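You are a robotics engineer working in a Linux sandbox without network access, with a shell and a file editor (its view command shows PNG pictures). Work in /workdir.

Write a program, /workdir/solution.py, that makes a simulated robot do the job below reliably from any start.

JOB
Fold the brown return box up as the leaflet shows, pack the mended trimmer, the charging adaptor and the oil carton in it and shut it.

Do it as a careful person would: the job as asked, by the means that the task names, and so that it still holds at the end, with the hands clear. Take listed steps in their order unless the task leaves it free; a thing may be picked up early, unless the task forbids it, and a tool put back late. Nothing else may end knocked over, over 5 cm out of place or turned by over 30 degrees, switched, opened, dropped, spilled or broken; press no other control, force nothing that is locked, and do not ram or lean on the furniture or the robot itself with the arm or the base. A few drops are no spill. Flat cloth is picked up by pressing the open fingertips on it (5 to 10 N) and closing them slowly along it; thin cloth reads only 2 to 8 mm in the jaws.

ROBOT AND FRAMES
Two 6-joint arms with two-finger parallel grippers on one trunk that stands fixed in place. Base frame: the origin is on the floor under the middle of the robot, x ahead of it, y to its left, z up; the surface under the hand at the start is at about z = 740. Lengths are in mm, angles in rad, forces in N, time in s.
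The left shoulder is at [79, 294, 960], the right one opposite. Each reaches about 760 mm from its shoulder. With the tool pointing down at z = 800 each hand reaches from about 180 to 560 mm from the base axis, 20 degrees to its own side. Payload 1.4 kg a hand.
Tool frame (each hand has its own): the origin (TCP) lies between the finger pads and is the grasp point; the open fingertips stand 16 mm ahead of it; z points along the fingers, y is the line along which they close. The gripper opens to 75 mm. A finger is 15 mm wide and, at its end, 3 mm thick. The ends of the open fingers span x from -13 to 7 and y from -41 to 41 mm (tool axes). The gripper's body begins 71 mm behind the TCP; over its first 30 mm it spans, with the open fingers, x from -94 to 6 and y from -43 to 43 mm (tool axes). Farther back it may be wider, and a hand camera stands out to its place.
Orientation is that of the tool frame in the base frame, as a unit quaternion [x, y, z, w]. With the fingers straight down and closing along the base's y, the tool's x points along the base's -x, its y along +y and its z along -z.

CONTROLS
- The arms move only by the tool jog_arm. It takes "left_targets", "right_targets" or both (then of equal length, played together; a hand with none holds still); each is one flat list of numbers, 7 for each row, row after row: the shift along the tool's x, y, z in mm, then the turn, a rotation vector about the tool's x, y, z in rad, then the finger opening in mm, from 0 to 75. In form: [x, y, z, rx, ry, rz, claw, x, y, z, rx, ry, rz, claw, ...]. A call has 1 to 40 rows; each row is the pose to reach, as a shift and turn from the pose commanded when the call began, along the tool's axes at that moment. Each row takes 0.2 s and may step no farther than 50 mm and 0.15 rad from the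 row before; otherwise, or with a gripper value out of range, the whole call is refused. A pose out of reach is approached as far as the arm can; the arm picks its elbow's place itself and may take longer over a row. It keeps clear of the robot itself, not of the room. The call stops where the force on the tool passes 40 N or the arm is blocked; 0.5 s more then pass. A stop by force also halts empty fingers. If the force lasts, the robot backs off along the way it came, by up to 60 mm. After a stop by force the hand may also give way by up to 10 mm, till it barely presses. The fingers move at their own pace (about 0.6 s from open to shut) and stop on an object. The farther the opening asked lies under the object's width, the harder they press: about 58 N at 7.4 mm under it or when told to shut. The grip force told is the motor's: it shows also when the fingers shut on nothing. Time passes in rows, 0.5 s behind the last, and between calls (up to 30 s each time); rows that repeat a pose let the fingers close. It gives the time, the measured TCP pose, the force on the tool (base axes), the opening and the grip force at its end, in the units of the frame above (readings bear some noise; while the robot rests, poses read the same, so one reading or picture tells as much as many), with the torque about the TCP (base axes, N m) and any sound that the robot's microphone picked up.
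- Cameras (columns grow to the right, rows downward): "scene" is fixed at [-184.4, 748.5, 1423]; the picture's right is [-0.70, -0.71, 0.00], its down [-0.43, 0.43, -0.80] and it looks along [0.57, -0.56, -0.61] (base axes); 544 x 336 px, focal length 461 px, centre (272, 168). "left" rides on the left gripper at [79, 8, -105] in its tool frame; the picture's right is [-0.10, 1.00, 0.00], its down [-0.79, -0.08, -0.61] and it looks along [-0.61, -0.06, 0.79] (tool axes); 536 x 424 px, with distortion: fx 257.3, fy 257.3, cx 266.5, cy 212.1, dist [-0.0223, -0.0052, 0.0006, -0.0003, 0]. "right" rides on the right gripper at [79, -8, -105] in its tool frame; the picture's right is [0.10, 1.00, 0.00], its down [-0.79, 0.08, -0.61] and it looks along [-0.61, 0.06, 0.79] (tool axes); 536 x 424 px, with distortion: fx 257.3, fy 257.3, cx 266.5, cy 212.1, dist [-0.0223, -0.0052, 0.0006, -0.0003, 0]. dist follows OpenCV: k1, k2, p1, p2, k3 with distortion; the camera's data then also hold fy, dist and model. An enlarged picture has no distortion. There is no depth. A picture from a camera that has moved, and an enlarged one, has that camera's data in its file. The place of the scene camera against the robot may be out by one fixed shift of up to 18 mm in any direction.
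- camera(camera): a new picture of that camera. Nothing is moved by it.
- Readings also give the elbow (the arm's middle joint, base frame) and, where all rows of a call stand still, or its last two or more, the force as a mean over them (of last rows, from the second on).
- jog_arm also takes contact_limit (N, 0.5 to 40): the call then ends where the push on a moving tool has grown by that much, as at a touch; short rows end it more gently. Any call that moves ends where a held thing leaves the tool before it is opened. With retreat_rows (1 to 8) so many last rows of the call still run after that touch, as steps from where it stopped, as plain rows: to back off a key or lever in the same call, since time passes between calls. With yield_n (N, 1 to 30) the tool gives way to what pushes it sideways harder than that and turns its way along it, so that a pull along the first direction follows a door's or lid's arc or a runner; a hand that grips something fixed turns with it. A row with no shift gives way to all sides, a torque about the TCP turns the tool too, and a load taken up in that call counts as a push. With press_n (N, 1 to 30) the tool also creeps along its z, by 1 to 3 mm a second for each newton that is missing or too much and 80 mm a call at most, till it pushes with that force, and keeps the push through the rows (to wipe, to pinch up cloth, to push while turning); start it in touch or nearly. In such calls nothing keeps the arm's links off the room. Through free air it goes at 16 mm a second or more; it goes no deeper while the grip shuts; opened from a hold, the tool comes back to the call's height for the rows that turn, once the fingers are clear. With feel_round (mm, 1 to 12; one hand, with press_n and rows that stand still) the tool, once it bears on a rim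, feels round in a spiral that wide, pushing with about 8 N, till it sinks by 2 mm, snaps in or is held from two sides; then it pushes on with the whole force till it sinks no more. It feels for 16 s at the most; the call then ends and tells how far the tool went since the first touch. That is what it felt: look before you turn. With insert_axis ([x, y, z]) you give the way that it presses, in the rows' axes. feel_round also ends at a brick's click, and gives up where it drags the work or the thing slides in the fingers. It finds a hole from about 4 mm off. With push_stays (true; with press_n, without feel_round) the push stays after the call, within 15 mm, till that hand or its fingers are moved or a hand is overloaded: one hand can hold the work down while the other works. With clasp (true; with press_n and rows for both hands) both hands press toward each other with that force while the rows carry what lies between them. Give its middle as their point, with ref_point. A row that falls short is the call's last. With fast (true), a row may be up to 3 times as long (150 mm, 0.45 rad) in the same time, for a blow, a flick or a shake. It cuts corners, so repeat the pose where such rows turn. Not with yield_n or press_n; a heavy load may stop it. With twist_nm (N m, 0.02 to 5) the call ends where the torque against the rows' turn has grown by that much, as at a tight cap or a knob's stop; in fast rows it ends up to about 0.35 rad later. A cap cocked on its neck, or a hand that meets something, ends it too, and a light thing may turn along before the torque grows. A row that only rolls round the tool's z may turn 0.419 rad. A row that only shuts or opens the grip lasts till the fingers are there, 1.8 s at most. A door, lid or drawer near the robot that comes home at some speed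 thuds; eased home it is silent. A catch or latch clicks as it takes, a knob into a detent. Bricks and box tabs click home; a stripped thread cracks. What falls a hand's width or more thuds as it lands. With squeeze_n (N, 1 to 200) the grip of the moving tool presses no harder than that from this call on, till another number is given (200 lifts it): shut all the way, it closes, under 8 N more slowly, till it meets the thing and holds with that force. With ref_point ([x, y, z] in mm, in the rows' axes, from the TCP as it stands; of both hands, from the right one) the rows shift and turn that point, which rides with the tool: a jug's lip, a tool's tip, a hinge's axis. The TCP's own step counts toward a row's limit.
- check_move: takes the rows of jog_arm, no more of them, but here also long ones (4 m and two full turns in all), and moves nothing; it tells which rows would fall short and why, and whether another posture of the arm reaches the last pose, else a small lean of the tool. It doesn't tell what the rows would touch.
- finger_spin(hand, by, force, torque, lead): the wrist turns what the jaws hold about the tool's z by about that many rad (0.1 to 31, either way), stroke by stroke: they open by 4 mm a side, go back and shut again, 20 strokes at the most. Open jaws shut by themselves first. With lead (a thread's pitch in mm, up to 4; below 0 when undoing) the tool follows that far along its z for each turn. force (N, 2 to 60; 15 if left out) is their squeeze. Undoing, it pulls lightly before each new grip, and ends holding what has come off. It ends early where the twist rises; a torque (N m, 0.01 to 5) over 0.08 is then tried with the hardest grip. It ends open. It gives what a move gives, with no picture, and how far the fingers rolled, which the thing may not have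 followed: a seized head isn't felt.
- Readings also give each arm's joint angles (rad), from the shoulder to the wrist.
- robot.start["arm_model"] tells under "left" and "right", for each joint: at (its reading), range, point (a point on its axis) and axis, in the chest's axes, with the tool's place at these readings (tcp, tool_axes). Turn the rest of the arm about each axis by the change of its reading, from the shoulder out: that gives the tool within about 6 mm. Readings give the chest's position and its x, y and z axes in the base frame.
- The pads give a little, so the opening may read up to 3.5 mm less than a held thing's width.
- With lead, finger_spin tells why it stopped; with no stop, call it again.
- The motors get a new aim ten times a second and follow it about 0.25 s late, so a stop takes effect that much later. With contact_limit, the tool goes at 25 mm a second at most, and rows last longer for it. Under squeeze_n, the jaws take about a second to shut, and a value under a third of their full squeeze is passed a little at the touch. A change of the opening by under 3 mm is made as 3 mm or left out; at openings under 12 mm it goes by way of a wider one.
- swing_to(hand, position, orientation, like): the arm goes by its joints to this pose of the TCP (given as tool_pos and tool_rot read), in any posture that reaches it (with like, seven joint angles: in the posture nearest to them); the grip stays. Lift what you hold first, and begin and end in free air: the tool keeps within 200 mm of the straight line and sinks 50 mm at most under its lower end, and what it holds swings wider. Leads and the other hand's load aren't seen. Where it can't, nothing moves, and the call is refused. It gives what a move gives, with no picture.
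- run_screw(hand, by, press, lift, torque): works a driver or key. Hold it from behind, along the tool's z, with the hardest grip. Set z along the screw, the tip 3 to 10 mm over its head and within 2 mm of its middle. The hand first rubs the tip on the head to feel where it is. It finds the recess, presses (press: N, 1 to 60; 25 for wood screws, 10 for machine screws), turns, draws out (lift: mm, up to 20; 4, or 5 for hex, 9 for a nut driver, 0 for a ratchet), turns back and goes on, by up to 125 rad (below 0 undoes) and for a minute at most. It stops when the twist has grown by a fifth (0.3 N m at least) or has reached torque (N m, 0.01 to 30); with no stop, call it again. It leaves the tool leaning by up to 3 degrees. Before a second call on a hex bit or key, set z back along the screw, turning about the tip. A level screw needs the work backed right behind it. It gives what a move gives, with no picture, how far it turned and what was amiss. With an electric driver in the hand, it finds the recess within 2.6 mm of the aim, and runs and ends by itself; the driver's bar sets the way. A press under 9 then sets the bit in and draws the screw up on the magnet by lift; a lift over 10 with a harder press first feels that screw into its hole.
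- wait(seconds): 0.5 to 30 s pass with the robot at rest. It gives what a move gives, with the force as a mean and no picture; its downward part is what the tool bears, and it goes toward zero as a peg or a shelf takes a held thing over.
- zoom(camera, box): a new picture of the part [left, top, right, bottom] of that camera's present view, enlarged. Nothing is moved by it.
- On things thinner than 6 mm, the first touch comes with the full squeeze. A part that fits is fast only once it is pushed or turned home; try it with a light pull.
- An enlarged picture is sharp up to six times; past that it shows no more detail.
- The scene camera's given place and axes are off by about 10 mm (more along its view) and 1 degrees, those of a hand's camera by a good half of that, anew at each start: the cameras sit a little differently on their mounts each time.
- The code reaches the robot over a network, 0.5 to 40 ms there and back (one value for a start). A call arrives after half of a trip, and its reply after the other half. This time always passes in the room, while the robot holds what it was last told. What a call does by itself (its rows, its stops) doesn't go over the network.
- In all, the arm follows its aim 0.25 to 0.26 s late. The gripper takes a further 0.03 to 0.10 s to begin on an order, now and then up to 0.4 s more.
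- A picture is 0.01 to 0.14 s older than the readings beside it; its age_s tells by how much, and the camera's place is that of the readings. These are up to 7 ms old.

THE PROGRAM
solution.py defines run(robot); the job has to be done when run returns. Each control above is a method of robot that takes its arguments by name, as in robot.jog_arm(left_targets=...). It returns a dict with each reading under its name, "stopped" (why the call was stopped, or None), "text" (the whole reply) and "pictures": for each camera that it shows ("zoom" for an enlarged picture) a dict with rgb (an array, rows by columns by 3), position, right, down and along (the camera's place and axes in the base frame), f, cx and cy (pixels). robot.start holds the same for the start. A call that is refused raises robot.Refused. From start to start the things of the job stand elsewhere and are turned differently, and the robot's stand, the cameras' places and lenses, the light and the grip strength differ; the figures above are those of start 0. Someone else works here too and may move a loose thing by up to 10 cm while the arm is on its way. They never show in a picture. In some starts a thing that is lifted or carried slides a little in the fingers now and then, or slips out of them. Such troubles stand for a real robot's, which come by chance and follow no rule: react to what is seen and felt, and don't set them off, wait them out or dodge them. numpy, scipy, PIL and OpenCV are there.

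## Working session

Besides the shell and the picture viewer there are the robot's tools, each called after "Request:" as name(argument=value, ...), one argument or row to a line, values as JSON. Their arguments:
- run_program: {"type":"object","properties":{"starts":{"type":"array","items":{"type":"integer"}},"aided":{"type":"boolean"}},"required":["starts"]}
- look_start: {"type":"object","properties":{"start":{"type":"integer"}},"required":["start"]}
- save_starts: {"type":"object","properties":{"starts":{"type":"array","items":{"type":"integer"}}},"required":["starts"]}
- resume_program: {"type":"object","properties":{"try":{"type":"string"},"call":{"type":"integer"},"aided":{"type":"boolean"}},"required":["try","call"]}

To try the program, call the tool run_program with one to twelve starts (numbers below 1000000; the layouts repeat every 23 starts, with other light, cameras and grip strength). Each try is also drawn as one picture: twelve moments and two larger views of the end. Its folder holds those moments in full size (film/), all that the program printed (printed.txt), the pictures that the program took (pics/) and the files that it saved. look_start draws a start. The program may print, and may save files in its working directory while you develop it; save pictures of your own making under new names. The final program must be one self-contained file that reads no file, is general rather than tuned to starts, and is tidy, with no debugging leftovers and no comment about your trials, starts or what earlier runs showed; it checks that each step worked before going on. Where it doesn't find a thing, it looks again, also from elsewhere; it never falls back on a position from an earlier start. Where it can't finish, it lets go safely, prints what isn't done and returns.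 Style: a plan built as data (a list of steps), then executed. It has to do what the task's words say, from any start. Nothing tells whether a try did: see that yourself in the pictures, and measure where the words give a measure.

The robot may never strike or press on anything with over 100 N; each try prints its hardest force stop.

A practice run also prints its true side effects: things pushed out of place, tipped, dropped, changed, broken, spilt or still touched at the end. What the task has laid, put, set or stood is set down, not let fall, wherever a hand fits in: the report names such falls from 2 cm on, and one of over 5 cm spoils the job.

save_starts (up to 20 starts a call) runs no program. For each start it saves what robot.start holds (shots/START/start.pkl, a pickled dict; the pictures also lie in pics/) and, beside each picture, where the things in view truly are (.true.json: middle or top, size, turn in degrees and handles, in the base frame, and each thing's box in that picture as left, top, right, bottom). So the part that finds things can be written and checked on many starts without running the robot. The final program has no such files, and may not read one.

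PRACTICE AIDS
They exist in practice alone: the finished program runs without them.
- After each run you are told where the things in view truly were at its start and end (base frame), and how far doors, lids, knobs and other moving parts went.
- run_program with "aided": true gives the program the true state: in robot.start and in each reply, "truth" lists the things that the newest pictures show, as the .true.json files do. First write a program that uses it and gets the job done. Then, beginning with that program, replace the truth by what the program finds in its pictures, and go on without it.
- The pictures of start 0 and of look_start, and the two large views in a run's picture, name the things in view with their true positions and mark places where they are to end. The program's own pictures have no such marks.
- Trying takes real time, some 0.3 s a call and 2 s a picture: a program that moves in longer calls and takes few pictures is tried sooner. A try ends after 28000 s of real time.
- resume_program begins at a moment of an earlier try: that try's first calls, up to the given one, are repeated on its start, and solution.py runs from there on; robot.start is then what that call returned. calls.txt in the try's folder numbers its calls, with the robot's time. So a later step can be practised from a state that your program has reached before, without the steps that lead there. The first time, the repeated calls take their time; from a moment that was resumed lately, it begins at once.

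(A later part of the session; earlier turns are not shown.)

```bash
cd /workdir; cat src/a_geo.py src/b_see.py
```

```text
"""Folds the return box up, packs the three things in it and shuts it.

Lengths are in mm, forces in N and angles in degrees unless a name says otherwise. The box frame has its origin on the
table under the middle of the base panel, u (x) towards the far side wall and v (y) towards the lid. A fold angle is 0
when the panel lies flat and 90 when it stands square.
"""
import copy
from collections import namedtuple
from itertools import product
import cv2
import numpy as np
from scipy.spatial.transform import Rotation
SECTION('Geometry')
EU,EV,UP=np.eye(3)
DOWN=np.diag([-1.,1,-1])
TABLE=740.
CARD=2.6
def sin(degrees): return np.sin(np.radians(degrees))
def cos(degrees): return np.cos(np.radians(degrees))
def unit(v):
    v=np.asarray(v,float); return v/np.linalg.norm(v,axis=-1,keepdims=True)
def turn(vector):
    """The rotation matrix of a rotation vector in degrees."""
    return cv2.Rodrigues(np.radians(np.asarray(vector,float)))[0]
def rx(degrees): return turn(EU*degrees)
def ry(degrees): return turn(EV*degrees)
def rz(degrees): return turn(UP*degrees)
def pose(position,R=np.eye(3)):
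    T=np.eye(4); T[:3,:3]=R; T[:3,3]=position; return T
def inv(T): return pose(-T[:3,:3].T@T[:3,3],T[:3,:3].T)
def xf(T,points): return np.asarray(points,float)@T[:3,:3].T+T[:3,3]
def twist(T):
    """A pose as a shift and a rotation vector."""
    return np.r_[T[:3,3],Rotation.from_matrix(T[:3,:3]).as_rotvec(degrees=True)]
def untwist(x): return pose(x[:3],turn(x[3:6]))
def shifted(T,d): return pose(T[:3,3]+d,T[:3,:3])
def between(A,B,t): return A@untwist(twist(inv(A)@B)*t)
def about(point,R): return pose(point-R@point,R)
def on_table(x,y,yaw): return pose([x,y,TABLE],rz(yaw))
def place_of(T):
    """The x, y and yaw of a pose."""
    return np.array([T[0,3],T[1,3],np.degrees(np.arctan2(T[1,0]-T[0,1],T[0,0]+T[1,1]))])
def frame(z,y):
    z=unit(z); y=unit(y-z*(z@y)); return np.c_[np.cross(y,z),y,z]
def lattice(*axes): return np.array(list(product(*axes)),float)
def inside(polygon,points):
    a,b,q=polygon[None],np.roll(polygon,-1,0)[None],points[:,None]; crosses=(a[...,1]>q[...,1])!=(b[...,1]>q[...,1])
    x=a[...,0]+(q[...,1]-a[...,1])*(b[...,0]-a[...,0])/np.where(crosses,b[...,1]-a[...,1],1)
    return (crosses&(q[...,0]<x)).sum(1)%2==1
class Trouble(Exception):
    """A step did not go as it should."""
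SECTION('The blank and the things to pack')
Panel=namedtuple('Panel','parent pivot axis outline')
def make_panels():
    def mirrored(*half): return np.array([*half,*[(-u,v) for u,v in half[::-1]]],float)
    panels={'base':Panel(None,None,None,mirrored((101.5,-86.7),(101.5,86.7))),
        'front':Panel('base',-86.7*EV,-EU,mirrored((102.1,-137.7),(102.1,-86.7))),
        'top':Panel('front',-137.7*EV,-EU,mirrored((99.1,-144.4),(99.1,-137.7))),
        'inner':Panel('top',-144.4*EV,-EU,mirrored((39.8,-193.2),(40.8,-196.1),(70.7,-196.1),(71.7,-193.2),(96.4,-193.2),(99.1,-144.4))),
        'back':Panel('base',86.7*EV,EU,mirrored((101.5,86.7),(101.5,137.6))),
        'lid':Panel('back',137.6*EV,EU,mirrored((98.2,137.6),(98.2,301))),
        'flap':Panel('lid',301*EV,EU,mirrored((92.2,301),(80.4,343.3)))}
    wall=[(101.5,-83.2),(153,-83.2),(153,83.2),(101.5,83.2)]
    front_ear=[(105.6,-142.9),(141.2,-142.9),(151.1,-122.7),(151.1,-83.2),(105.6,-83.2)]
    back_ear=[(105.6,83.2),(151.1,83.2),(151.1,121.4),(141.2,141.6),(105.6,141.6)]
    wing=[(98.2,144),(110.6,149.1),(121,159),(131.3,174.5),(140,191.8),(140,277.5),(98.2,294.2)]
    for side,sign in (('near',-1),('far',1)):
        for name,parent,pivot,axis,outline in ((side,'base',sign*101.5*EU,-sign*EV,wall),(side+' front ear',side,-83.2*EV,-EU,front_ear),(side+' back ear',side,83.2*EV,EU,back_ear),(side+' wing','lid',sign*97.5*EU,-sign*EV,wing)):
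            panels[name]=Panel(parent,pivot,axis,(np.array(outline)*[sign,1])[::sign])
    return panels
PANELS=make_panels()
NAMES=list(PANELS)
SLOTS=[np.array([(a,-82.5),(a,-77),(b,-77),(b,-82.5)]) for a,b in ((38,74.1),(-74.1,-38))]
def family(name):
    """A panel and all that hang on it."""
    return [name]+[n for child,panel in PANELS.items() if panel.parent==name for n in family(child)]
def panel_poses(angles):
    poses={'base':pose(UP*CARD/2)}
    for name in NAMES[1:]:
        panel=PANELS[name]; poses[name]=poses[panel.parent]@about(panel.pivot,turn(panel.axis*angles.get(name,0.)))
    return poses
def panel_grid(outline,pitch=11.):
    points=lattice(*[np.linspace(a,b,int((b-a)/pitch)+2) for a,b in zip(outline.min(0)+.5,outline.max(0)-.5)],[0])
    return points[inside(outline,points[:,:2])]
GRID={name:panel_grid(panel.outline) for name,panel in PANELS.items()}
def card_points(angles,skip=(),above=8.):
    points=np.concatenate([xf(T,GRID[name]) for name,T in panel_poses(angles).items() if name not in skip]); return points[points[:,2]>above]
Item=namedtuple('Item','size slot')
ITEMS={'trimmer':Item((127,33,24),-2),'adaptor':Item((50,38,25),-60),'oil carton':Item((72,28,24),54)}
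def item_points(name,T,pitch=200.):
    length,width,height=ITEMS[name].size
    return xf(T,lattice(*[np.linspace(-d/2,d/2,int(d/pitch)+2) for d in (length,width)],(0,height)))
SECTION('The arms')
HANDS=('left','right')
OTHER={'left':'right','right':'left'}
SHOULDER={'left':np.array([60.,300,960]),'right':np.array([60.,-300,960])}
JOINT_MIN=np.array([-147.8,-88,2,-88,2,-118])
JOINT_MAX=np.array([147.8,118,175,88,178,118])
JOINT_SIGN=np.array([1,1,1,1,-1,1])
STIFFNESS=np.array([80.,80,80,10,10,10])
UPPER_ARM,FOREARM=264.,252.3
Posture=namedtuple('Posture','joints reach points axes')
def cross(a,b): return np.array([a[1]*b[2]-a[2]*b[1],a[2]*b[0]-a[0]*b[2],a[0]*b[1]-a[1]*b[0]])
def posture(hand,T):
    """The joint angles for the tool at T, the reach to spare, and a point on and the direction of each joint's axis."""
    R=T[:3,:3]; z=R[:,2]; base=SHOULDER[hand]; wrist=T[:3,3]+R@[-44,0,-166.3]-base
    yaw=np.arctan2(wrist[1],wrist[0]); out=np.array([np.cos(yaw),np.sin(yaw),0]); across=np.array([-out[1],out[0],0])
    link=unit(z-across*(z@across)); knuckle=wrist-74*link; r,height=knuckle@out-20,knuckle[2]; span=np.hypot(r,height)
    upper=np.arctan2(height,r)+np.arccos(np.clip((UPPER_ARM**2+span**2-FOREARM**2)/(2*UPPER_ARM*span),-1,1))
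    elbow=UPPER_ARM*np.array([np.cos(upper),np.sin(upper)]); fore=np.arctan2(height-elbow[1],r-elbow[0])-.2402
    pitch=(np.arctan2(link[2],link@out)+1.5*np.pi)%(2*np.pi)-1.5*np.pi; fifth=cross(across,link)
    joints=[yaw,np.pi/2-upper,upper-fore,fore-pitch,np.pi/2+np.arcsin(np.clip(z@across,-1,1)),np.arctan2(cross(fifth,R[:,0])@z,fifth@R[:,0])]
    points=base+np.array([0*UP,20*out,out*(20+elbow[0])+UP*elbow[1],knuckle,wrist,wrist])
    return Posture(np.degrees(joints),UPPER_ARM+FOREARM-span,points,np.array([UP,across,across,across,fifth,z]))
def joint_room(arm): return np.minimum(arm.joints-JOINT_MIN,JOINT_MAX-arm.joints)[[0,1,3,4,5]].min()
def bend(hand,T,by):
    """The tool's pose when the joints are turned by these angles."""
    arm=posture(hand,T)
    for point,axis,angle in list(zip(arm.points,arm.axes,by))[::-1]: T=about(point,turn(axis*angle))@T
    return T
def lever(hand,T,at):
    arm=posture(hand,T); return np.cross(arm.axes,xf(T,at)-arm.points)
def loaded(hand,T,force,at):
    """The command under which the soft arm stands at T and pushes with this force at a point of the tool."""
    return bend(hand,T,np.degrees(lever(hand,T,at)@force/1000/STIFFNESS))
def compliance(hand,T,at):
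    """How far a point of the tool gives, in mm for each N."""
    J=lever(hand,T,at); return (J.T/STIFFNESS)@J/1000
LINKS=[('finger a',(0,2,12),(-8,10,-50),3),('finger b',(0,2,12),(-8,10,-50),3),('finger a',(-2,28,-55),(-99,19,-52),3),('finger b',(-2,28,-55),(-99,19,-52),3),
    ('tool',(-98,59,-74),(5,62,-74),3),('tool',(-98,-59,-74),(5,-62,-74),3),('tool',(-46,0,-100),(-43,0,-186),30),('tool',(99,0,-129),(-20,0,-118),4),
    ('wrist',(-4,0,-14),(74,0,4),30),('wrist',(-18,-7,-39),(70,0,-25),31),('forearm',(-4,-4,9),(-2,6,10),44),('forearm',(-25,0,0),(-35,7,-240),31),('upper arm',(5,0,0),(0,0,-264),47)]
def capsules(arm,T,width):
    """The arm as capsules: rows of start, end and radius."""
    _,shoulder,elbow,knuckle,wrist,_=arm.points; across=arm.axes[1]; mirror=T*[1,-1,1,1]
    frames={'tool':T,'finger a':shifted(T,T[:3,1]*width/2),'finger b':shifted(mirror,mirror[:3,1]*width/2),'wrist':pose(wrist,np.c_[-arm.axes[4],across,unit(wrist-knuckle)])}
    for name,start,end in (('forearm',elbow,knuckle),('upper arm',shoulder,elbow)):
        along=unit(end-start); frames[name]=pose(end,np.array([cross(across,along),across,along]).T)
    return np.array([(*xf(frames[name],(a,b)).ravel(),radius) for name,a,b,radius in LINKS])
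def hand_bulk(T,width):
    """Capsules that fill out the gripper's body, its camera and the backs of its fingers."""
    rows=np.array([(-80,y,-86,-8,y,-86,15) for y in (36,-36,0)]+[(82,-10,-118,82,10,-118,22)]+[(-4,k*(width/2+2),12,-55,k*(width/2+8),-46,3) for k in (1,-1)])
    return np.c_[xf(T,rows[:,:3]),xf(T,rows[:,3:6]),rows[:,6]]
def arm_gap(a,b):
    """The least distance between two sets of capsules."""
    a,b=a[...,:,None,:],b[...,None,:,:]; d,e,r=a[...,3:6]-a[...,:3],b[...,3:6]-b[...,:3],a[...,:3]-b[...,:3]
    dd,ee,de,dr,er=[(p*q).sum(-1) for p,q in ((d,d),(e,e),(d,e),(d,r),(e,r))]
    s=np.clip((de*er-dr*ee)/(dd*ee-de*de+1e-6),0,1); t=np.clip((de*s+er)/ee,0,1); s=np.clip((de*t-dr)/dd,0,1)
    return (np.linalg.norm(r+d*s[...,None]-e*t[...,None],axis=-1)-a[...,6]-b[...,6]).min()
def point_gap(caps,points):
    if not len(points): return 99.
    start,d=caps[:,:3],caps[:,3:6]-caps[:,:3]; dd=(d*d).sum(1); along=points@d.T-(start*d).sum(1); t=np.clip(along/dd,0,1)
    square=(points*points).sum(1)[:,None]-2*points@start.T+(start*start).sum(1)-2*t*along+t*t*dd
    return (np.sqrt(np.maximum(square.min(0),0))-caps[:,6]).min()
def trunk_gap(caps):
    """The least distance of the hand and wrist from the robot's deck and shoulders."""
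    caps=caps[:-2]; t=np.linspace(0,1,6)[:,None,None]; x,y,z=np.moveaxis(caps[:,:3]*(1-t)+caps[:,3:6]*t,-1,0)
    d=np.stack([x-163,np.maximum(z-888,780-z),np.abs(y)-434]); deck=np.linalg.norm(np.maximum(d,0),axis=0)+np.minimum(d.max(0),0)
    shoulder=np.sqrt((x-60)**2+(np.abs(y)-300)**2+np.maximum(z-980,0)**2)-61
    return (np.minimum(deck,shoulder)-caps[:,6]).min()
SECTION('Seeing')
def camera_axes(right,down,along):
    u,_,v=np.linalg.svd(np.c_[right,down,along]); return u@v
MOUNT={hand:pose([79,8*s,-105],camera_axes((-.097*s,.9953,0),(-.787,-.0767*s,-.6121),(-.6093,-.0594*s,.7908))) for hand,s in zip(HANDS,(1,-1))}
class View:
    """A hand camera's picture, its colours balanced on the table top. The mask marks what the robot hides."""
    def __init__(self,picture,cast=None):
        rgb=np.asarray(picture['rgb'],np.float32); self.size=np.array(rgb.shape[1::-1]); self.mask=np.zeros(rgb.shape[:2],np.uint8)
        self.focal=np.array([picture['f'],picture.get('fy',picture['f'])]); self.centre=np.array([picture['cx'],picture['cy']])-.5; self.dist=picture.get('dist',np.zeros(5))
        self.cast=self.find_cast(rgb,cast); balanced=rgb/np.exp(np.float32([self.cast[0],0,self.cast[1]]))
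        self.light=rgb.mean(-1); self.brown=balanced@np.float32([1,-.3,-.7]); soft=cv2.GaussianBlur(balanced,(0,0),1.)+3
        self.red,self.blue=np.log(soft[...,0]/soft[...,1]),np.log(soft[...,2]/soft[...,1]); self.lit=np.clip((soft[...,1]-14)/22,0,1)
        self.card=np.clip((soft@np.float32([1,-.3,-.7])/soft[...,1]-.22)/.12,-1,1)*self.lit; self.table=(np.hypot(self.red,self.blue)<.11)&(self.lit>.5)
    @staticmethod
    def find_cast(rgb,known):
        """The table's colour: the peak of the chroma histogram that has the card's peak beside it."""
        pixels=cv2.GaussianBlur(rgb,(0,0),1.5)[::2,::2]; pixels=pixels[(pixels.mean(-1)>35)&(pixels.max(-1)<250)]+1
        bins=np.arange(-.4,.7,.01),np.arange(-.7,.2,.01); counts=np.histogram2d(*np.log(pixels[:,::2]/pixels[:,1:2]).T,bins=bins)[0]
        counts=np.sqrt(cv2.GaussianBlur(counts,(0,0),2)); score=counts+np.roll(counts,(-33,12),(0,1))
        centre,radius=((-.08,-.25),.16) if known is None else (known,.05); casts=lattice(bins[0][:-1]+.005,bins[1][:-1]+.005)
        return casts[np.where(np.linalg.norm(casts-centre,axis=1)>radius,-1,score.ravel()).argmax()]
    def project(self,points):
        """Pixels of points in the camera's frame."""
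        x,y=np.moveaxis(points[...,:2]/np.maximum(points[...,2:],1e-3),-1,0); k1,k2,p1,p2,k3=self.dist; r2=np.minimum(x*x+y*y,3); k=1+r2*(k1+r2*(k2+r2*k3))
        return np.clip(np.stack([x*k+2*p1*x*y+p2*(r2+2*x*x),y*k+p1*(r2+2*y*y)+2*p2*x*y],-1)*self.focal+self.centre,-4000,4000)
    def onto(self,camera,pixels,height):
        """Where the sight lines through these pixels meet a level plane."""
        q=(pixels-self.centre)/self.focal; one=np.ones((len(q),1))
        for _ in range(4): q=q-(self.project(np.c_[q,one])-pixels)/self.focal
        rays=np.c_[q,one]@camera[:3,:3].T; return camera[:3,3]+rays*((height-camera[2,3])/np.minimum(rays[:,2:],-1e-3))
    def shows(self,pixels,margin=3): return ((pixels>margin)&(pixels<self.size-1-margin)).all(-1)&(self.at(self.mask,pixels)==0)
    def at(self,image,pixels):
        q=np.clip(np.round(pixels),0,self.size-1).astype(int); return image[q[...,1],q[...,0]]
    def fill(self,hulls,grow=0):
        """The pixels covered by the convex hulls of these point sets in the camera's frame."""
        image=np.zeros_like(self.mask)
        for points in hulls:
            points=points[points[:,2]>5]
            if len(points)>2: cv2.fillConvexPoly(image,cv2.convexHull((self.project(points)*8).astype(np.int32)),1,shift=3)
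        return cv2.dilate(image,cv2.getStructuringElement(cv2.MORPH_ELLIPSE,(2*grow+1,2*grow+1))) if grow else image
    def find_edges(self,image,pixels,normals,radius,either=False,along=1.2):
        """How far along each normal the image drops (or, with either, steps), and how strongly."""
        tangents=normals[:,::-1]*[-1,1]; line=normals[:,None]*np.arange(-radius-4,radius+4.1,.5)[:,None]; profile=0
        for k in range(-2,3):
            q=((pixels+tangents*k*along)[:,None]+line).astype(np.float32)
            profile=profile+cv2.remap(image,q[...,0],q[...,1],cv2.INTER_LINEAR,borderMode=cv2.BORDER_REPLICATE)/5
        k=np.arange(-8,9)*.5; kernel=-k*np.exp(-k*k/2.42); kernel/=kernel[kernel>0].sum()
        step=cv2.filter2D(profile,-1,kernel[None].astype(np.float32))[:,8:-8]; size=np.abs(step)
        strength=np.where(np.reshape(either,(-1,1)),size,step)/(cv2.dilate(np.abs(profile),np.ones((1,13),np.uint8))[:,8:-8]+4)
        d=np.arange(-radius,radius+.1,.5); rows=np.arange(len(pixels)); i=(strength*np.exp(-(d/radius)**2/2.42)).argmax(1); found=(i>0)&(i<len(d)-1); i=np.clip(i,1,len(d)-2)
        for _ in range(2): i=np.clip(i-1+np.argmax([size[rows,i+j] for j in (-1,0,1)],0),1,len(d)-2)
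        a,b,c=[size[rows,i+j] for j in (-1,0,1)]
        return d[i]+.5*np.clip((a-c)/np.minimum(2*(a-2*b+c),-1e-6),-.5,.5),np.where(found&(strength[rows,i]>.1),strength[rows,i],0)
< truncated lines 213-224 >
...:
    """The camera's pose on the tool from the outline of the open fingertips, and the share of that outline that fits."""
    points=np.concatenate([np.linspace(a,b,n) for a,b,n in TIP_LINES])+38.2*EV; lines=np.array([unit(np.subtract(b,a)) for a,b,n in TIP_LINES for _ in range(n)])
    side=np.repeat([-1,1],len(points)); flip=np.c_[side**2,side,side**2]; points,lines=np.r_[points,points]*flip,np.r_[lines,lines]*flip
    def outline(x):
        T=inv(mount@untwist(x)); p=view.project(xf(T,points)); n=unit(view.project(xf(T,points+lines))-p)[:,::-1]*[1,-1]
        return p,n*np.sign(((p-view.project(xf(T,flip*[2,40.5,-8])))*n).sum(1))[:,None]
    def residuals(x): return ((view.project(xf(inv(mount@untwist(x)),points))-found)*n).sum(1)
    x=zero=np.zeros(6); p,n=outline(x); shifts=np.arange(-45,46); log=np.log(cv2.GaussianBlur(view.light,(0,0),1.)+8); q=np.round(p).astype(int)[:,:,None,None]
    slope=sum(cv2.Sobel(log,-1,1-k,k)[q[:,1]+shifts[:,None],q[:,0]+shifts]/8*n[:,k,None,None] for k in (0,1))
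    a,b=[np.clip(slope[side==s],-.08,.08).mean(0).astype(np.float32) for s in (-1,1)]
    i=np.unravel_index((a+cv2.dilate(b,np.ones((13,31),np.uint8))).argmax(),a.shape)
    j=np.unravel_index((b-9*((np.abs(shifts-shifts[i[0]])[:,None]>6)|(np.abs(shifts-shifts[i[1]])>15))).argmax(),b.shape)
    found=p+np.where(side[:,None]<0,shifts[[i[1],i[0]]],shifts[[j[1],j[0]]]); prior=np.diag([6,6,6,.4,.4,.8])**2; x,r,_=solve(residuals,x,zero,prior,4.*side**2,100)
    for radius in (3,2,1.5):
        p,n=outline(x); off,strength=view.find_edges(cv2.GaussianBlur(view.light,(0,0),.6),p,-n,radius); found=p-n*off[:,None]
        x,r,_=solve(residuals,x,zero,prior,(strength>0)*6.,radius/2)
    good=(strength>0)&(np.abs(r)<.8); return mount@untwist(x),min(good[side==s].mean() for s in (-1,1))
def make_edges(pitch=5.):
    """Samples along all outlines: panel, point, outward normal, and the panel that folds there (0 at a cut edge)."""
    rows=[]
    for index,outline in [(i,PANELS[n].outline) for i,n in enumerate(NAMES)]+[(0,slot) for slot in SLOTS]:
        for a,b in zip(outline,np.roll(outline,-1,0)):
            length=np.linalg.norm(b-a); along=(b-a)/length; normal=along[::-1]*[1,-1]; count=round((length-2)/pitch)
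            for point in a+along*(1+(length-2)*(np.arange(count)[:,None]+.5)/max(count,1)):
                beside=[i for i,n in enumerate(NAMES) if i!=index and inside(PANELS[n].outline,(point+normal*.6)[None])[0]]
                rows.append((index,*point,0,*normal,0,max(index,*beside) if beside else 0))
    rows=np.array(rows); return rows[:,0].astype(int),rows[:,1:4],rows[:,4:7],rows[:,7].astype(int)
EDGE_PANEL,EDGE_POINT,EDGE_NORMAL,EDGE_FOLD=make_edges()
def card_in_line(poses,eye,points,own,beyond=False):
    """Which sight lines from the eye meet another panel before their points (or, with beyond, at or past them)."""
    met=np.zeros(len(points),bool)
    for i,(name,T) in enumerate(poses.items()):
        e,p=xf(inv(T),eye),xf(inv(T),points); drop=e[2]-p[:,2]; s=e[2]/np.where(np.abs(drop)<1e-6,1e-6,drop); past=(s-1)*np.linalg.norm(p-e,axis=1)
        crossing=(past>-4 if beyond else (past<-1.5)&(s>0))&(own!=i)&~met
        if crossing.any(): met[crossing]=inside(PANELS[name].outline,(e+(p[crossing]-e)*s[crossing,None])[:,:2])
    return met
class Edges:
    """The edges of the named panels that the box does not hide from an eye, in the box frame."""
    def __init__(self,angles,eye,names=NAMES):
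        poses=panel_poses(angles); fold=np.array([angles.get(n,0.) for n in NAMES])[EDGE_FOLD]
        index=np.flatnonzero(np.isin(EDGE_PANEL,[NAMES.index(n) for n in names])&((EDGE_FOLD==0)|(fold>25)&(fold<135))); own,fold=EDGE_PANEL[index],fold[index]
        T=np.array(list(poses.values()))[own]; normals=np.einsum('nij,nj->ni',T[:,:3,:3],EDGE_NORMAL[index])
        sight=unit(eye-self.placed(T,EDGE_POINT[index])); face=np.sign((sight*T[:,:3,2]).sum(1))
        cut_seen=((sight*normals).sum(1)>.25)&(fold==0); cut_lit=cut_seen&(normals[:,2]>.55)
        local=EDGE_POINT[index]+np.outer(np.where(cut_lit,-face,face),UP*CARD/2)-EDGE_NORMAL[index]*((face>0)*np.tan(np.radians(fold/2))*CARD/2)[:,None]
        points=self.placed(T,local); inward=np.where(cut_lit[:,None],T[:,:3,2]*face[:,None],-normals)
        seen=~(card_in_line(poses,eye,points,own)|card_in_line(poses,eye,points+inward*2.5,own))
        self.own,self.local,self.points,self.inward=own[seen],local[seen],points[seen],inward[seen]; self.along=np.cross(T[:,:3,2],normals)[seen]
        self.outward=unit(np.cross(self.along,sight[seen])); facing=(self.outward*self.inward).sum(1); self.outward*=-np.sign(facing)[:,None]; self.grazing=np.abs(facing)<.12
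        self.on_card=card_in_line(poses,eye,self.points+self.outward*2.5,self.own,beyond=True); self.either=self.on_card&~(cut_seen&~cut_lit)[seen]
    @staticmethod
    def placed(T,local): return np.einsum('nij,nj->ni',T[:,:3,:3],local)+T[:,:3,3]
    def moved(self,angles,rows): return self.placed(np.array(list(panel_poses(angles).values()))[self.own[rows]],self.local[rows])
    def match(self,view,camera,radius):
        """The samples in view, their normals in the picture, where the picture has them, and how much each counts."""
        T=inv(camera); p=view.project(xf(T,self.points)); t=view.project(xf(T,self.points+self.along))-p; length=np.linalg.norm(t,axis=1)+1e-9
        n=t[:,::-1]*[1,-1]/length[:,None]; n*=np.sign(((view.project(xf(T,self.points+self.outward))-p)*n).sum(1))[:,None]
        shown=view.shows(p,4)&(view.at(view.mask,p+n*.6*radius)==0)&(view.at(view.mask,p-n*.6*radius)==0)
        rows=np.flatnonzero(shown&(xf(T,self.points)[:,2]>25)&(length>.1)&~self.grazing); p,n=p[rows],n[rows]
        off,strength=view.find_edges(view.brown,p,n,radius,self.either[rows],2.) if len(rows) else np.zeros((2,0))
        return rows,n,p+n*off[:,None],np.minimum(strength/.35,1),np.minimum(length[rows]*1.25,1)
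def search_box(view,camera,angles,names,span,step,yaws,pull=0.):
    """The shift and turn of the box in its own frame at which its outline best parts card from table."""
    edges=Edges(angles,camera[:3,3],names); rim=~edges.on_card; points,out=edges.points[rim][::2],edges.outward[rim][::2]*(2+step*.6)
    core=card_points(angles,set(NAMES)-set(names),0)[::9]; weights=np.r_[np.ones(len(points)),-np.ones(len(points)),np.full(len(core),.5)]
    points=np.r_[points-out,points+out,core]; shifts=lattice(*[np.arange(-span,span+1,step)]*2,[0]); T=inv(camera); best=(-np.inf,None)
    for yaw in yaws:
        seen=xf(T,points@rz(yaw).T)+(shifts@T[:3,:3].T)[:,None]; p=view.project(seen)
        score=(view.at(view.card,p)*(view.shows(p)&(seen[...,2]>25)))@weights-pull*(np.linalg.norm(shifts,axis=1)+3*abs(yaw))
        if score.max()>best[0]: best=(score.max(),pose(shifts[score.argmax()],rz(yaw)))
    return best[1]
Sighting=namedtuple('Sighting','step covariance angles good share')
def fit_box(view,camera,prior,angles,radii,names=NAMES,free=()):
    """Fits the edges to the picture: a step of the camera in the box frame, and the free fold angles."""
    x=mean=np.r_[np.zeros(6),[angles.get(n,0.) for n in free]]; spread=np.eye(len(x))*9.; spread[:6,:6]=prior
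    def folds(x): return {**angles,**dict(zip(free,x[6:]))}
    def residuals(x): return ((view.project(xf(inv(camera@untwist(x)),edges.moved(folds(x),rows) if free else edges.points[rows]))-found)*normals).sum(1)
    for radius in radii:
        now=camera@untwist(x); edges=Edges(folds(x),now[:3,3],names); rows,normals,found,strength,size=edges.match(view,now,radius)
        if len(rows)<8: return Sighting(np.zeros(6),prior,angles,0,0.)
        rim=~edges.on_card[rows]; x,r,covariance=solve(residuals,x,mean,spread,strength*size*np.where(rim,1,.3)/(radius/4+.5)**2,radius/2)
    good=(strength>0)&(np.abs(r)<1.4); weight=np.where(rim,1,.25)
    return Sighting(x[:6],covariance[:6,:6],folds(x),int(good.sum()),good@weight/weight.sum())
def scan_fold(view,camera,angles,name,low,high):
    """The fold angle in this range at which a panel's edges and outline best agree with the picture."""
    moving=family(name); T=inv(camera); trials=np.arange(low,high+.1,2.); scores=[]
    def cover(angles,names):
        poses=panel_poses(angles); return view.fill([xf(T@poses[n],EDGE_POINT[EDGE_PANEL==NAMES.index(n)]) for n in names])
    evidence=view.card*(view.mask==0)*(cover(angles,set(NAMES)-set(moving))==0)
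    for angle in trials:
        trial={**angles,name:angle}; edges=Edges(trial,camera[:3,3],moving); rows,_,found,strength,size=edges.match(view,camera,2.5)
        off=np.linalg.norm(found-view.project(xf(T,edges.points[rows])),axis=1); scores.append((np.minimum(strength*1.4,1)*np.exp(-off**2/8)-.25)@size+(evidence*cover(trial,moving)).sum()/80)
    return float(trials[np.argmax(scores)])
def item_pixels(view,name):
    """The pixels of a thing's own colour, and all that may belong to it."""
    light=cv2.GaussianBlur(view.light,(0,0),1.); table=view.table&(view.mask==0)
    ground=(cv2.blur(light*table,(91,91))+1e-3*np.median(light))/(cv2.blur(table.astype(np.float32),(91,91))+1e-3)
    white=(view.red>.07)&(view.red<.34)&(view.blue>-.02)&(view.blue<.3)&(light>.75*ground); blue=view.blue>.45; green=(view.red<-.3)&~blue
    own,rest={'trimmer':(blue,white|(light<.45*ground)),'adaptor':(white&(light>1.1*ground),white),'oil carton':(green,view.red<-.14)}[name]
    return own&(view.mask==0),own|rest
def find_item(view,camera,name,allowed):
    """A thing's pose on the table from its outline, and how well the outline fits."""
    own,whole=item_pixels(view,name); length,width,height=ITEMS[name].size; T=inv(camera); best=(None,0.)
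    count,labels,stats,_=cv2.connectedComponentsWithStats(cv2.morphologyEx(own.astype(np.uint8),cv2.MORPH_CLOSE,np.ones((7,7),np.uint8)))
    evidence=np.where(whole,1.,-1.).astype(np.float32)*(view.mask==0)
    def cover(place): return view.fill([xf(T,item_points(name,on_table(*place)))])
    for label in np.argsort(-stats[1:,4])[:7]+1:
        blob=np.argwhere(labels==label)[:,::-1]; points=view.onto(camera,blob.astype(float),TABLE+.7*height)
        centre,(a,b),yaw=cv2.minAreaRect(points[:,:2].astype(np.float32))
        if not (.45*length<max(a,b)<length+45 and .5*width<min(a,b)<width+40 and allowed(np.array(centre))): continue
        hull=np.zeros_like(view.mask); cv2.fillConvexPoly(hull,cv2.convexHull(blob),1); votes=np.maximum(evidence,2.*hull-1); fits=[]
        for start in (yaw,yaw+90) if name=='adaptor' else (yaw+90*(b>a),):
            place=np.array([*centre,start]); score=(votes*cover(place)).sum()
            for size in (8,8,4,4,2,2,1):
                for move in np.r_[np.eye(3),-np.eye(3)]*size:
                    trial=place+rz(place[2])@move; value=(votes*cover(trial)).sum()
                    if value>score: place,score=trial,value
            fits.append((score,*place))
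        score,*place=max(fits); covered=cover(place); ring=cv2.dilate(covered,np.ones((11,11),np.uint8))-cv2.dilate(covered,np.ones((3,3),np.uint8))
        corners=view.project(xf(T,item_points(name,on_table(*place)))); area=max(cv2.contourArea(cv2.convexHull(corners.astype(np.float32))),covered.sum())
        quality=score/area-(ring*(own|(view.blue>.45)&(view.mask==0))).sum()/max(ring.sum(),1)*1.5
        if quality>best[1]: best=(on_table(*place),quality)
    return best
TABLE_X,TABLE_Y=np.arange(100,900,5.),np.arange(-600,700,5.)
def from_above(view,camera,*images):
    """Which cells of the table's plane are in view, and the images at these cells."""
    seen=xf(inv(camera),np.stack(np.meshgrid(TABLE_X,TABLE_Y,TABLE,indexing='ij'),-1)[:,:,0]); p=view.project(seen); shown=view.shows(p)&(seen[...,2]>50)
    return shown,*[view.at(image,p) for image in images]
def find_leaflet(view,camera):
    """The ends of the leaflet's foot: the straight line at which the table gives way to white. None if it is not seen."""
    shown,red,blue,light,table=from_above(view,camera,view.red,view.blue,view.light,view.table)
    white=shown&(red>.06)&(red<.34)&(blue>-.04)&(light>1.25*np.roll(light,3,0)); foot=white&np.roll(shown&table,3,0)&(TABLE_X>450)[:,None]
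    columns=np.flatnonzero(foot.any(0)); points=np.c_[TABLE_X[foot.argmax(0)[columns]],TABLE_Y[columns]]; best=points[:0]
    for slope in np.arange(-.5,.5,.01):
        level=points@[1,-slope]; near=np.abs(level[:,None]-level)<5
        if len(points) and near.sum(1).max()>len(best): best=points[near[near.sum(1).argmax()]]
    if len(best)<25: return None
    line=np.polyfit(best[:,1],best[:,0],1); low,high=np.percentile(best[:,1],(2,98)); ends=np.array([min(low-8,high-410),max(high+8,low+410)])
    return np.c_[np.polyval(line,ends)-3,ends]
class Tracker:
    """A Kalman filter over the box's place and each arm's error: joint offsets, a shift, and a rest that fades as it moves."""
    REST=np.array([1.5,1.5,1.2,.5,.5,.35])
    ARM=np.r_[.7,1,1,3,2,3,6,6,5,REST]
    FIRST={'left':3,'right':18}
    ANCHOR={'left':pose([380,100,790],DOWN),'right':pose([380,-100,790],DOWN)}
    def __init__(self):
        self.x=np.zeros(33); self.P=np.diag(np.r_[30,30,5,self.ARM,self.ARM]**2); self.last={}
    def box(self): return on_table(*self.x[:3])
    def set_box(self,T,mm,degrees):
        self.x[:3]=place_of(T); self.P[:3]=0; self.P[:,:3]=0; self.loosen(mm,degrees)
    def loosen(self,mm,degrees): self.P[:3,:3]+=np.diag([mm,mm,degrees])**2
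    def true(self,hand,T,x=None):
        """Where the tool truly is when it reads T."""
        error=(self.x if x is None else x)[self.FIRST[hand]:]; anchor=self.ANCHOR[hand]; T=bend(hand,T,error[:6]); drift=(bend(hand,anchor,error[:6])-anchor)[:3,3]
        return pose(T[:3,3]-drift+error[6:9]+error[9:12],turn(error[12:15])@T[:3,:3])
    def reading(self,hand,wanted):
        """What the tool reads when it truly is at the wanted pose."""
        T=wanted
        for _ in range(3):
            true=self.true(hand,T); T=pose(T[:3,3]+wanted[:3,3]-true[:3,3],wanted[:3,:3]@true[:3,:3].T@T[:3,:3])
        return T
    def fade(self,hand,T):
        if hand in self.last:
            d=twist(inv(self.last[hand])@T); kept=np.exp(-np.linalg.norm([*d[:3]/250,*d[3:]/70,.08])); rest=slice(self.FIRST[hand]+9,self.FIRST[hand]+15)
            self.x[rest]*=kept; self.P[rest]*=kept; self.P[:,rest]*=kept; self.P[rest,rest]+=np.diag(self.REST**2*(1-kept**2))
        self.last[hand]=T
    def predict(self,hand,T,mount):
        """The camera's pose in the box frame, its Jacobian and its covariance."""
        def camera(x): return inv(on_table(*x[:3]))@self.true(hand,T,x)@mount
        now=camera(self.x); J=np.zeros((6,33))
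        for i in (0,1,2,*range(self.FIRST[hand],self.FIRST[hand]+15)): J[:,i]=twist(inv(now)@camera(self.x+np.eye(33)[i]*.05))/.05
        return now,J,J@self.P@J.T
    def update(self,J,prior,sighting):
        gain=self.P@J.T@np.linalg.inv(prior); self.x=self.x+gain@sighting.step; self.P=self.P-gain@(prior-sighting.covariance)@gain.T
```

```bash
cd /workdir; sed -n 50,68p src/b_see.py; cat src/c_cell.py
```

```text
        d=np.arange(-radius,radius+.1,.5); rows=np.arange(len(pixels)); i=(strength*np.exp(-(d/radius)**2/2.42)).argmax(1); found=(i>0)&(i<len(d)-1); i=np.clip(i,1,len(d)-2)
        for _ in range(2): i=np.clip(i-1+np.argmax([size[rows,i+j] for j in (-1,0,1)],0),1,len(d)-2)
        a,b,c=[size[rows,i+j] for j in (-1,0,1)]
        return d[i]+.5*np.clip((a-c)/np.minimum(2*(a-2*b+c),-1e-6),-.5,.5),np.where(found&(strength[rows,i]>.1),strength[rows,i],0)
def solve(residuals,x,mean,prior,weights,scale):
    """Robust Gauss-Newton with a Gaussian prior: the estimate, its residuals and its covariance."""
    information=np.linalg.inv(prior)
    for _ in range(3):
        r=residuals(x); J=np.stack([(residuals(x+e)-r)/.02 for e in np.eye(len(x))*.02],1); w=weights/(1+(r/scale)**2)**2
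        H=J.T@(J*w[:,None])+information; x=x-np.linalg.solve(H,J.T@(w*r)+information@(x-mean))
    return x,residuals(x),np.linalg.inv(H)
FINGER=np.array([(7,0,16),(-4,0,16),(7,3,16),(-4,3,16),(7,7.5,-12),(-28,7.5,-16),(-28,0,-16),(7,0,-66),(9,26,-66),(-58,0,-48),(-58,26,-50),(-58,0,-66)])
PALM=np.array([(x,y,z) for x in (-94,9) for y in (-52,52) for z in (-50 if x<0 else -64,-101)])
TIP_LINES=[((6.5,2.3,14.5),(6.5,6.2,-8),9),((6.5,7.4,-12.5),(6.5,13.2,-26),4),((6.5,.3,15.9),(6.5,1.9,15.9),3),((4.5,-.3,16.3),(-3.5,-.3,16.3),4),((-6,-.3,14.6),(-16,-.3,3),5)]
def hand_hulls(width): return [(FINGER+EV*width/2)*[1,s,1] for s in (-1,1)]+[PALM]
def fit_mount(view,mount):
    """The camera's pose on the tool from the outline of the open fingertips, and the share of that outline that fits."""
    points=np.concatenate([np.linspace(a,b,n) for a,b,n in TIP_LINES])+38.2*EV; lines=np.array([unit(np.subtract(b,a)) for a,b,n in TIP_LINES for _ in range(n)])
    side=np.repeat([-1,1],len(points)); flip=np.c_[side**2,side,side**2]; points,lines=np.r_[points,points]*flip,np.r_[lines,lines]*flip
SECTION('Moving and looking')
TIP=(1.5,0,16)
class Way(namedtuple('Way','T width force at',defaults=(None,TIP))):
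    """A waypoint in the box frame: the tool's pose, the opening, and the force that a point of the tool exerts."""
    def moved(self,d): return self._replace(T=shifted(self.T,d))
    def raised(self,height): return self.moved(UP*height).pushing(None)
    def pushing(self,force): return self._replace(force=force)
    def opened(self,width): return self._replace(width=width)
    def point(self): return xf(self.T,self.at)
def placed(point,R,at=TIP): return pose(point-R@np.asarray(at,float),R)
def lowest(tilt):
    """The x of the fingertip's corner that is lowest when the tool is tilted."""
    return 1.5 if tilt==0 else 7 if tilt>0 else -4
Option=namedtuple('Option','hand ways cost grip')
Choice=namedtuple('Choice','work helper spare')
Rating=namedtuple('Rating','room caps option')
PARK={'left':[pose([290,400,930],rz(15)@DOWN),pose([200,520,960],rz(50)@DOWN)],'right':[pose([300,-290,930],DOWN),pose([240,-400,960],rz(-30)@DOWN)]}
class Cell:
    """The robot, and what it knows of the box and of the things round it."""
    def __init__(self,robot):
        self.robot=robot; self.reply=robot.start; self.tracker=Tracker(); self.mounts={}; self.casts={}; self.views={}; self.clicks=0
        self.commanded={hand:self.reading(hand) for hand in HANDS}; self.opening={hand:75. for hand in HANDS}
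        self.angles=dict.fromkeys(NAMES[1:],0.); self.items={}; self.packed=set(); self.leaflet=np.zeros((0,3)); self.table_edge=0.; self.table=np.zeros((len(TABLE_X),len(TABLE_Y)),bool)
    def reading(self,hand): return pose(self.reply[hand+'_tool_pos'],Rotation.from_quat(self.reply[hand+'_tool_rot']).as_matrix())
    def box(self): return self.tracker.box()
    def true(self,hand): return self.tracker.true(hand,self.reading(hand))
    def width(self,hand): return self.reply[hand+'_width']
    def lag(self,hand,way): return way.point()-xf(inv(self.box())@self.true(hand),way.at)
    def wait(self,seconds): self.reply=self.robot.wait(seconds=seconds)
    def command(self,hand,way):
        T=self.tracker.reading(hand,self.box()@way.T)
        return T if way.force is None else loaded(hand,T,self.box()[:3,:3]@way.force,way.at)
    def play(self,goals,step=40.,swivel=8.,rest=0,**options):
        """Plays lists of (pose, opening) for each hand together. False if the robot stopped short."""
        rows={hand:[] for hand in goals}; last=dict(self.commanded)
        for targets in zip(*goals.values()):
            d=np.array([twist(inv(last[hand])@T) for hand,(T,_) in zip(goals,targets)])
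            count=int(max(np.linalg.norm(d[:,:3],axis=1).max()/step,np.linalg.norm(d[:,3:],axis=1).max()/swivel))+1
            for hand,(T,width) in zip(goals,targets):
                rows[hand]+=[(between(last[hand],T,(i+1)/count),width) for i in range(count)]; last[hand]=T
        rows={hand:r+r[-1:]*rest for hand,r in rows.items()}
        for first in range(0,len(rows[next(iter(rows))]),40):
            part={hand:r[first:first+40] for hand,r in rows.items()}
            for hand in part:
                steps=[(twist(inv(self.commanded[hand])@T),width) for T,width in part[hand]]
                options[hand+'_targets']=[float(x) for d,width in steps for x in (*d[:3],*np.radians(d[3:]),np.clip(width,0,75))]
            self.reply=self.robot.jog_arm(**options); self.clicks+=self.reply['text'].count('click')
            for hand in part: self.commanded[hand],self.opening[hand]=part[hand][-1]
            if self.reply['stopped'] or 'out of reach' in self.reply['text']:
                self.commanded.update({hand:self.reading(hand) for hand in (HANDS if self.reply['stopped'] else part)})
                return False
        return True
    def slipped(self): return 'left the tool' in (self.reply['stopped'] or '')
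    def move(self,hand,*ways,**options): return self.play({hand:[(self.command(hand,way),way.width) for way in ways]},**options)
    def go(self,hand,*ways,**options):
        """Moves an empty hand through the ways, and insists on getting there."""
        for way in ways:
            if not (self.move(hand,way,**options) or self.move(hand,way,**options) or np.linalg.norm(self.lag(hand,way))<15): raise Trouble('the %s hand is held up'%hand)
    def settle(self,hand,way,within=1.,axes=(1,1,1)):
        """Moves there and takes out the arm's lag. Returns the offset that this takes."""
        offset=np.zeros(3); self.go(hand,way,rest=1)
        for _ in range(3):
            lag=self.lag(hand,way)*axes
            if np.linalg.norm(lag)<within: break
            offset+=lag; self.move(hand,way.moved(offset),rest=1)
        return offset
    def follow(self,hand,ways,push=(0,0,0),most=11.,within=3.5,**options):
        """Leads the soft arm through the ways, pushing harder where it lags. Returns the last push."""
        push=np.array(push,float); R=self.box()[:3,:3]
        for way in ways:
            for _ in range(3):
                if not self.move(hand,way.pushing(push+(0 if way.force is None else way.force)),rest=1,**options):
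                    if self.slipped(): continue
                    raise Trouble('the %s hand is blocked'%hand)
                lag=self.lag(hand,way); size=np.linalg.norm(lag)+1e-9
                push+=R.T@np.linalg.solve(compliance(hand,self.reading(hand),way.at)+.3*np.eye(3),R@lag)*max(0,1-1/size); push*=most/max(most,np.linalg.norm(push))
                if size<within: break
        return push
    def back_off(self,hand,lift=60):
        T=self.reading(hand); width=min(self.width(hand)+20,75)
        for goal in (T,shifted(T,UP*lift/3),shifted(T,UP*lift)): self.play({hand:[(goal,width)]},step=20,rest=1)
    def things(self,skip=()): return np.concatenate([self.leaflet]+[item_points(name,T,12) for name,T in self.items.items() if name not in skip])
    def obstacles(self,skip=()): return np.r_[xf(self.box(),card_points(self.angles,skip)),self.things(skip)]
    def room(self,hand,T,width,points):
        """The least room that an arm has to spare at T, in mm, and its capsules."""
        arm=posture(hand,T); caps=capsules(arm,T,width); limit=min(3*joint_room(arm),arm.reach)
        if limit<0: return limit-20,caps
        body=np.r_[hand_bulk(T,width),caps]; high=np.r_[body[:4],caps[4:]]; floor=(np.minimum(high[:,2],high[:,5])-high[:,6]).min()-TABLE
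        tips=[x-self.table_edge-8 for x,_,z in xf(T,[(0,-width/2,16),(0,width/2,16)]) if z<TABLE+7]
        return min(3*joint_room(arm)-15,arm.reach-8,trunk_gap(caps)-8,floor-6,point_gap(body,points)-6,*tips),caps
    def rate(self,option,points):
        box=self.box(); room,swept=99.,[]
        for way in option.ways:
            T=box@way.T; spare,caps=self.room(option.hand,T,way.width,points); room=min(room,spare); swept.append(caps)
            if room<-15: break
            if way.force is not None:
                T=loaded(option.hand,T,box[:3,:3]@way.force,way.at); arm=posture(option.hand,T); swept.append(capsules(arm,T,way.width))
                room=min(room,3*min(joint_room(arm),arm.reach)-9,trunk_gap(swept[-1])-12)
        return Rating(min(room,25),np.array(swept),option)
    def ranked(self,options,points,keep=12):
        """The ratings of the best options, by spare room less cost."""
        best=[]
        for option in sorted(options,key=lambda o:o.cost):
            if len(best)>=keep and 25-option.cost<=best[keep-1].room-best[keep-1].option.cost: break
            rating=self.rate(option,points)
            if rating.room>-8: best=sorted(best+[rating],key=lambda r:r.option.cost-r.room)
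        return best[:keep]
    def choose(self,work,helpers=None,skip=(),helper_skip=()):
        """The best pair of an option for the working hand and one for the other hand, which is parked if it has no task."""
        helpers=helpers or [Option(hand,[Way(inv(self.box())@T,75)],3.*i,None) for hand in HANDS for i,T in enumerate(PARK[hand])]
        ratings=self.ranked(work,self.obstacles(skip)); points=self.obstacles(helper_skip); best,choice=-np.inf,None
        partners={hand:self.ranked([o for o in helpers if o.hand!=hand],points,60) for hand in {r.option.hand for r in ratings}}
        for a in ratings:
            for b in partners[a.option.hand]:
                cost=a.option.cost+b.option.cost
                if min(a.room,b.room)-cost>best:
                    room=min(a.room,b.room,arm_gap(a.caps[:,None],b.caps[None])-10)
                    if room>-8 and room-cost>best: best,choice=room-cost,Choice(a.option,b.option,room)
        if choice is None: raise Trouble('the arms do not reach there')
        return choice
    def travel(self,ways,skip=(),**options):
        """Takes the hands through free air to their ways, by the first route that has room."""
        points=self.obstacles(skip); start=dict(self.commanded); goal={**start,**{hand:self.command(hand,way) for hand,way in ways.items()}}; best=(-np.inf,None)
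        routes=[[goal]]+[[{**start,hand:goal[hand]},goal] for hand in ways]+[[{**start,hand:T},{**goal,hand:T},goal] for hand in ways for T in PARK[hand]]
        for lift,route in product((0,50,110),routes):
            path={hand:[start[hand]] for hand in HANDS}
            for a,b in zip([start]+route,route):
                turns={hand:(posture(hand,b[hand]).joints-posture(hand,a[hand]).joints)*JOINT_SIGN for hand in HANDS}; count=int(np.abs(list(turns.values())).max()/6)+4
                for hand,t in product(HANDS,np.arange(1,count+1)/count):
                    T=bend(hand,a[hand],turns[hand]*t) if t<1 else b[hand]; height=a[hand][2,3]*(1-t)+b[hand][2,3]*t+lift*(a[hand] is not b[hand])*min(1,4*t,4*(1-t))
                    path[hand].append(shifted(T,UP*max(height-T[2,3],0)))
            rooms=[]
            for poses in zip(*path.values()):
                (left,caps),(right,other_caps)=[self.room(hand,T,75 if hand in ways else self.opening[hand],points) for hand,T in zip(HANDS,poses)]; rooms.append((left,right,arm_gap(caps,other_caps)-10))
            rooms=np.array(rooms); spare=(rooms-np.minimum(np.minimum(rooms[0],rooms[-1])-3,10)).min()
            if spare>best[0]: best=(spare,path)
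            if spare>=0: break
        if best[0]<-14: raise Trouble('there is no free way for the arms')
        if not self.play({hand:[(T,way.width) for T in best[1][hand][1:]] for hand,way in ways.items()},step=45,rest=1,**options):
            if any(np.linalg.norm(self.lag(hand,way))>20 for hand,way in ways.items()): raise Trouble('an arm was stopped on its way')
    def camera(self,hand): return self.true(hand)@self.mounts.get(hand,MOUNT[hand])
    def view(self,hand):
        """A new picture from a hand, with what the robot hides masked."""
        view=View(self.robot.camera(camera=hand)['pictures'][hand],self.casts.get(hand)); self.tracker.fade(hand,self.reading(hand))
        if hand not in self.mounts and self.width(hand)>72:
            mount,share=fit_mount(view,MOUNT[hand])
            if share>.85: self.mounts[hand]=mount
        T=inv(self.camera(hand)); other=self.true(OTHER[hand]); width=self.width(OTHER[hand]); cube=lattice(*[(-.8,.8)]*3)
        links=[np.r_[c[:3]+cube*c[6],c[3:6]+cube*c[6]] for c in capsules(posture(OTHER[hand],other),other,width)[6:]]+[xf(other,hull) for hull in hand_hulls(width)]
        view.mask=view.fill([xf(T@self.true(hand),hull) for hull in hand_hulls(self.width(hand))],5)|view.fill([xf(T,link) for link in links],10)
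        view.mask|=view.fill([xf(T,item_points(name,self.items[name])) for name in self.packed],3)
        self.views[hand]=view; return view
    def sight(self,hand,angles,names=NAMES,free=(),search=None,widest=30):
        """Fits the box to a hand's last picture, after a coarse search if asked. Returns the tracker as it would be then."""
        view=self.views[hand]; tracker=copy.deepcopy(self.tracker); arm=hand,self.reading(hand),self.mounts.get(hand,MOUNT[hand])
        if search:
            span,step,yaws=search; moved=tracker.box()@search_box(view,inv(tracker.box())@self.camera(hand),angles,names,span,step,yaws,.15)
            tracker.x[:3]=place_of(moved); tracker.loosen(step,step/3)
        camera,J,prior=tracker.predict(*arm); radius=np.clip(2.6*np.sqrt(np.trace(prior[:3,:3])),6,widest)
        sighting=fit_box(view,camera,prior,angles,[r for r in (30,22,16,10,6,3,2.5) if r<=radius],names,free); tracker.update(J,prior,sighting)
        return tracker,sighting
    def look(self,hand,folds=None,far=False):
        """Finds the box, and measures the folds {name: (low, high)}, in a new picture. False if the picture does not fit."""
        folds=folds or {}; self.view(hand); self.tracker.loosen(2,.5); unknown={n for name in folds for n in family(name)}; names=[n for n in NAMES if n not in unknown]
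        best=None
        for search in [None,(25,5,range(-8,9,2)),(130,10,range(-24,25,4))]+[(240,12,range(-44,45,4))]*far:
            tracker,sighting=self.sight(hand,self.angles,names,search=search)
            if best is None or sighting.good*sighting.share>1.15*best[1].good*best[1].share: best=tracker,sighting
            if best[1].good>=40 and best[1].share>.75: break
        tracker,sighting=best
        if sighting.good<25 or sighting.share<.5: return False
        self.casts.setdefault(hand,self.views[hand].cast); self.tracker=tracker; camera=inv(self.box())@self.camera(hand)
        for name in list(folds)*min(len(folds),2): self.angles[name]=scan_fold(self.views[hand],camera,self.angles,name,*folds[name])
        if folds: self.angles=self.sight(hand,self.angles,free=list(folds),widest=3)[1].angles
        return True
    def viewpoints(self,hand,target,height=130):
        """Options for a hand to look at a point of the box frame from above."""
        options=[]
        for yaw,tilt,rise in product(range(-180,180,30),(0,15,30),(0,60)):
            R=rz(yaw)@DOWN@ry(-tilt); aim=unit(R@MOUNT[hand][:3,:3]@[0,-.3,1]); eye=target+aim*(height+rise+110)/aim[2]
            options.append(Option(hand,[Way(placed(eye,R,MOUNT[hand][:3,3]),75)],tilt*.4+rise*.05+abs(yaw)*.03,(yaw,tilt,rise)))
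        return options
    def locate(self,hand,folds=None):
        """Looks for the box from where the hand is and, failing that, from higher up."""
        if self.look(hand,folds): return
        start=Way(inv(self.box())@self.true(hand),self.opening[hand])
        for rating in self.ranked(self.viewpoints(hand,40*EV,170),self.obstacles())[:9:4]:
            self.travel({hand:rating.option.ways[0]})
            if self.look(hand,folds,far=True):
                self.travel({hand:start}); return
        raise Trouble('the box is not to be seen')
    def bears(self,points):
        """Which points of the base frame lie where the table top has been seen."""
        i,j=[np.clip(np.searchsorted(axis,points[...,k]),0,len(axis)-1) for k,axis in enumerate((TABLE_X,TABLE_Y))]; return self.table[i,j]
    def spot(self,hand,names,least=.55):
        """Looks for these things in a hand's last picture. Returns {name: (pose, quality)} of those that it shows."""
        def allowed(point): return self.bears(point) and np.linalg.norm(self.leaflet[:,:2]-point,axis=1).min(initial=99)>20
        found={name:find_item(self.views[hand],self.camera(hand),name,allowed) for name in names}
        return {name:(T,quality) for name,(T,quality) in found.items() if quality>least}
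```

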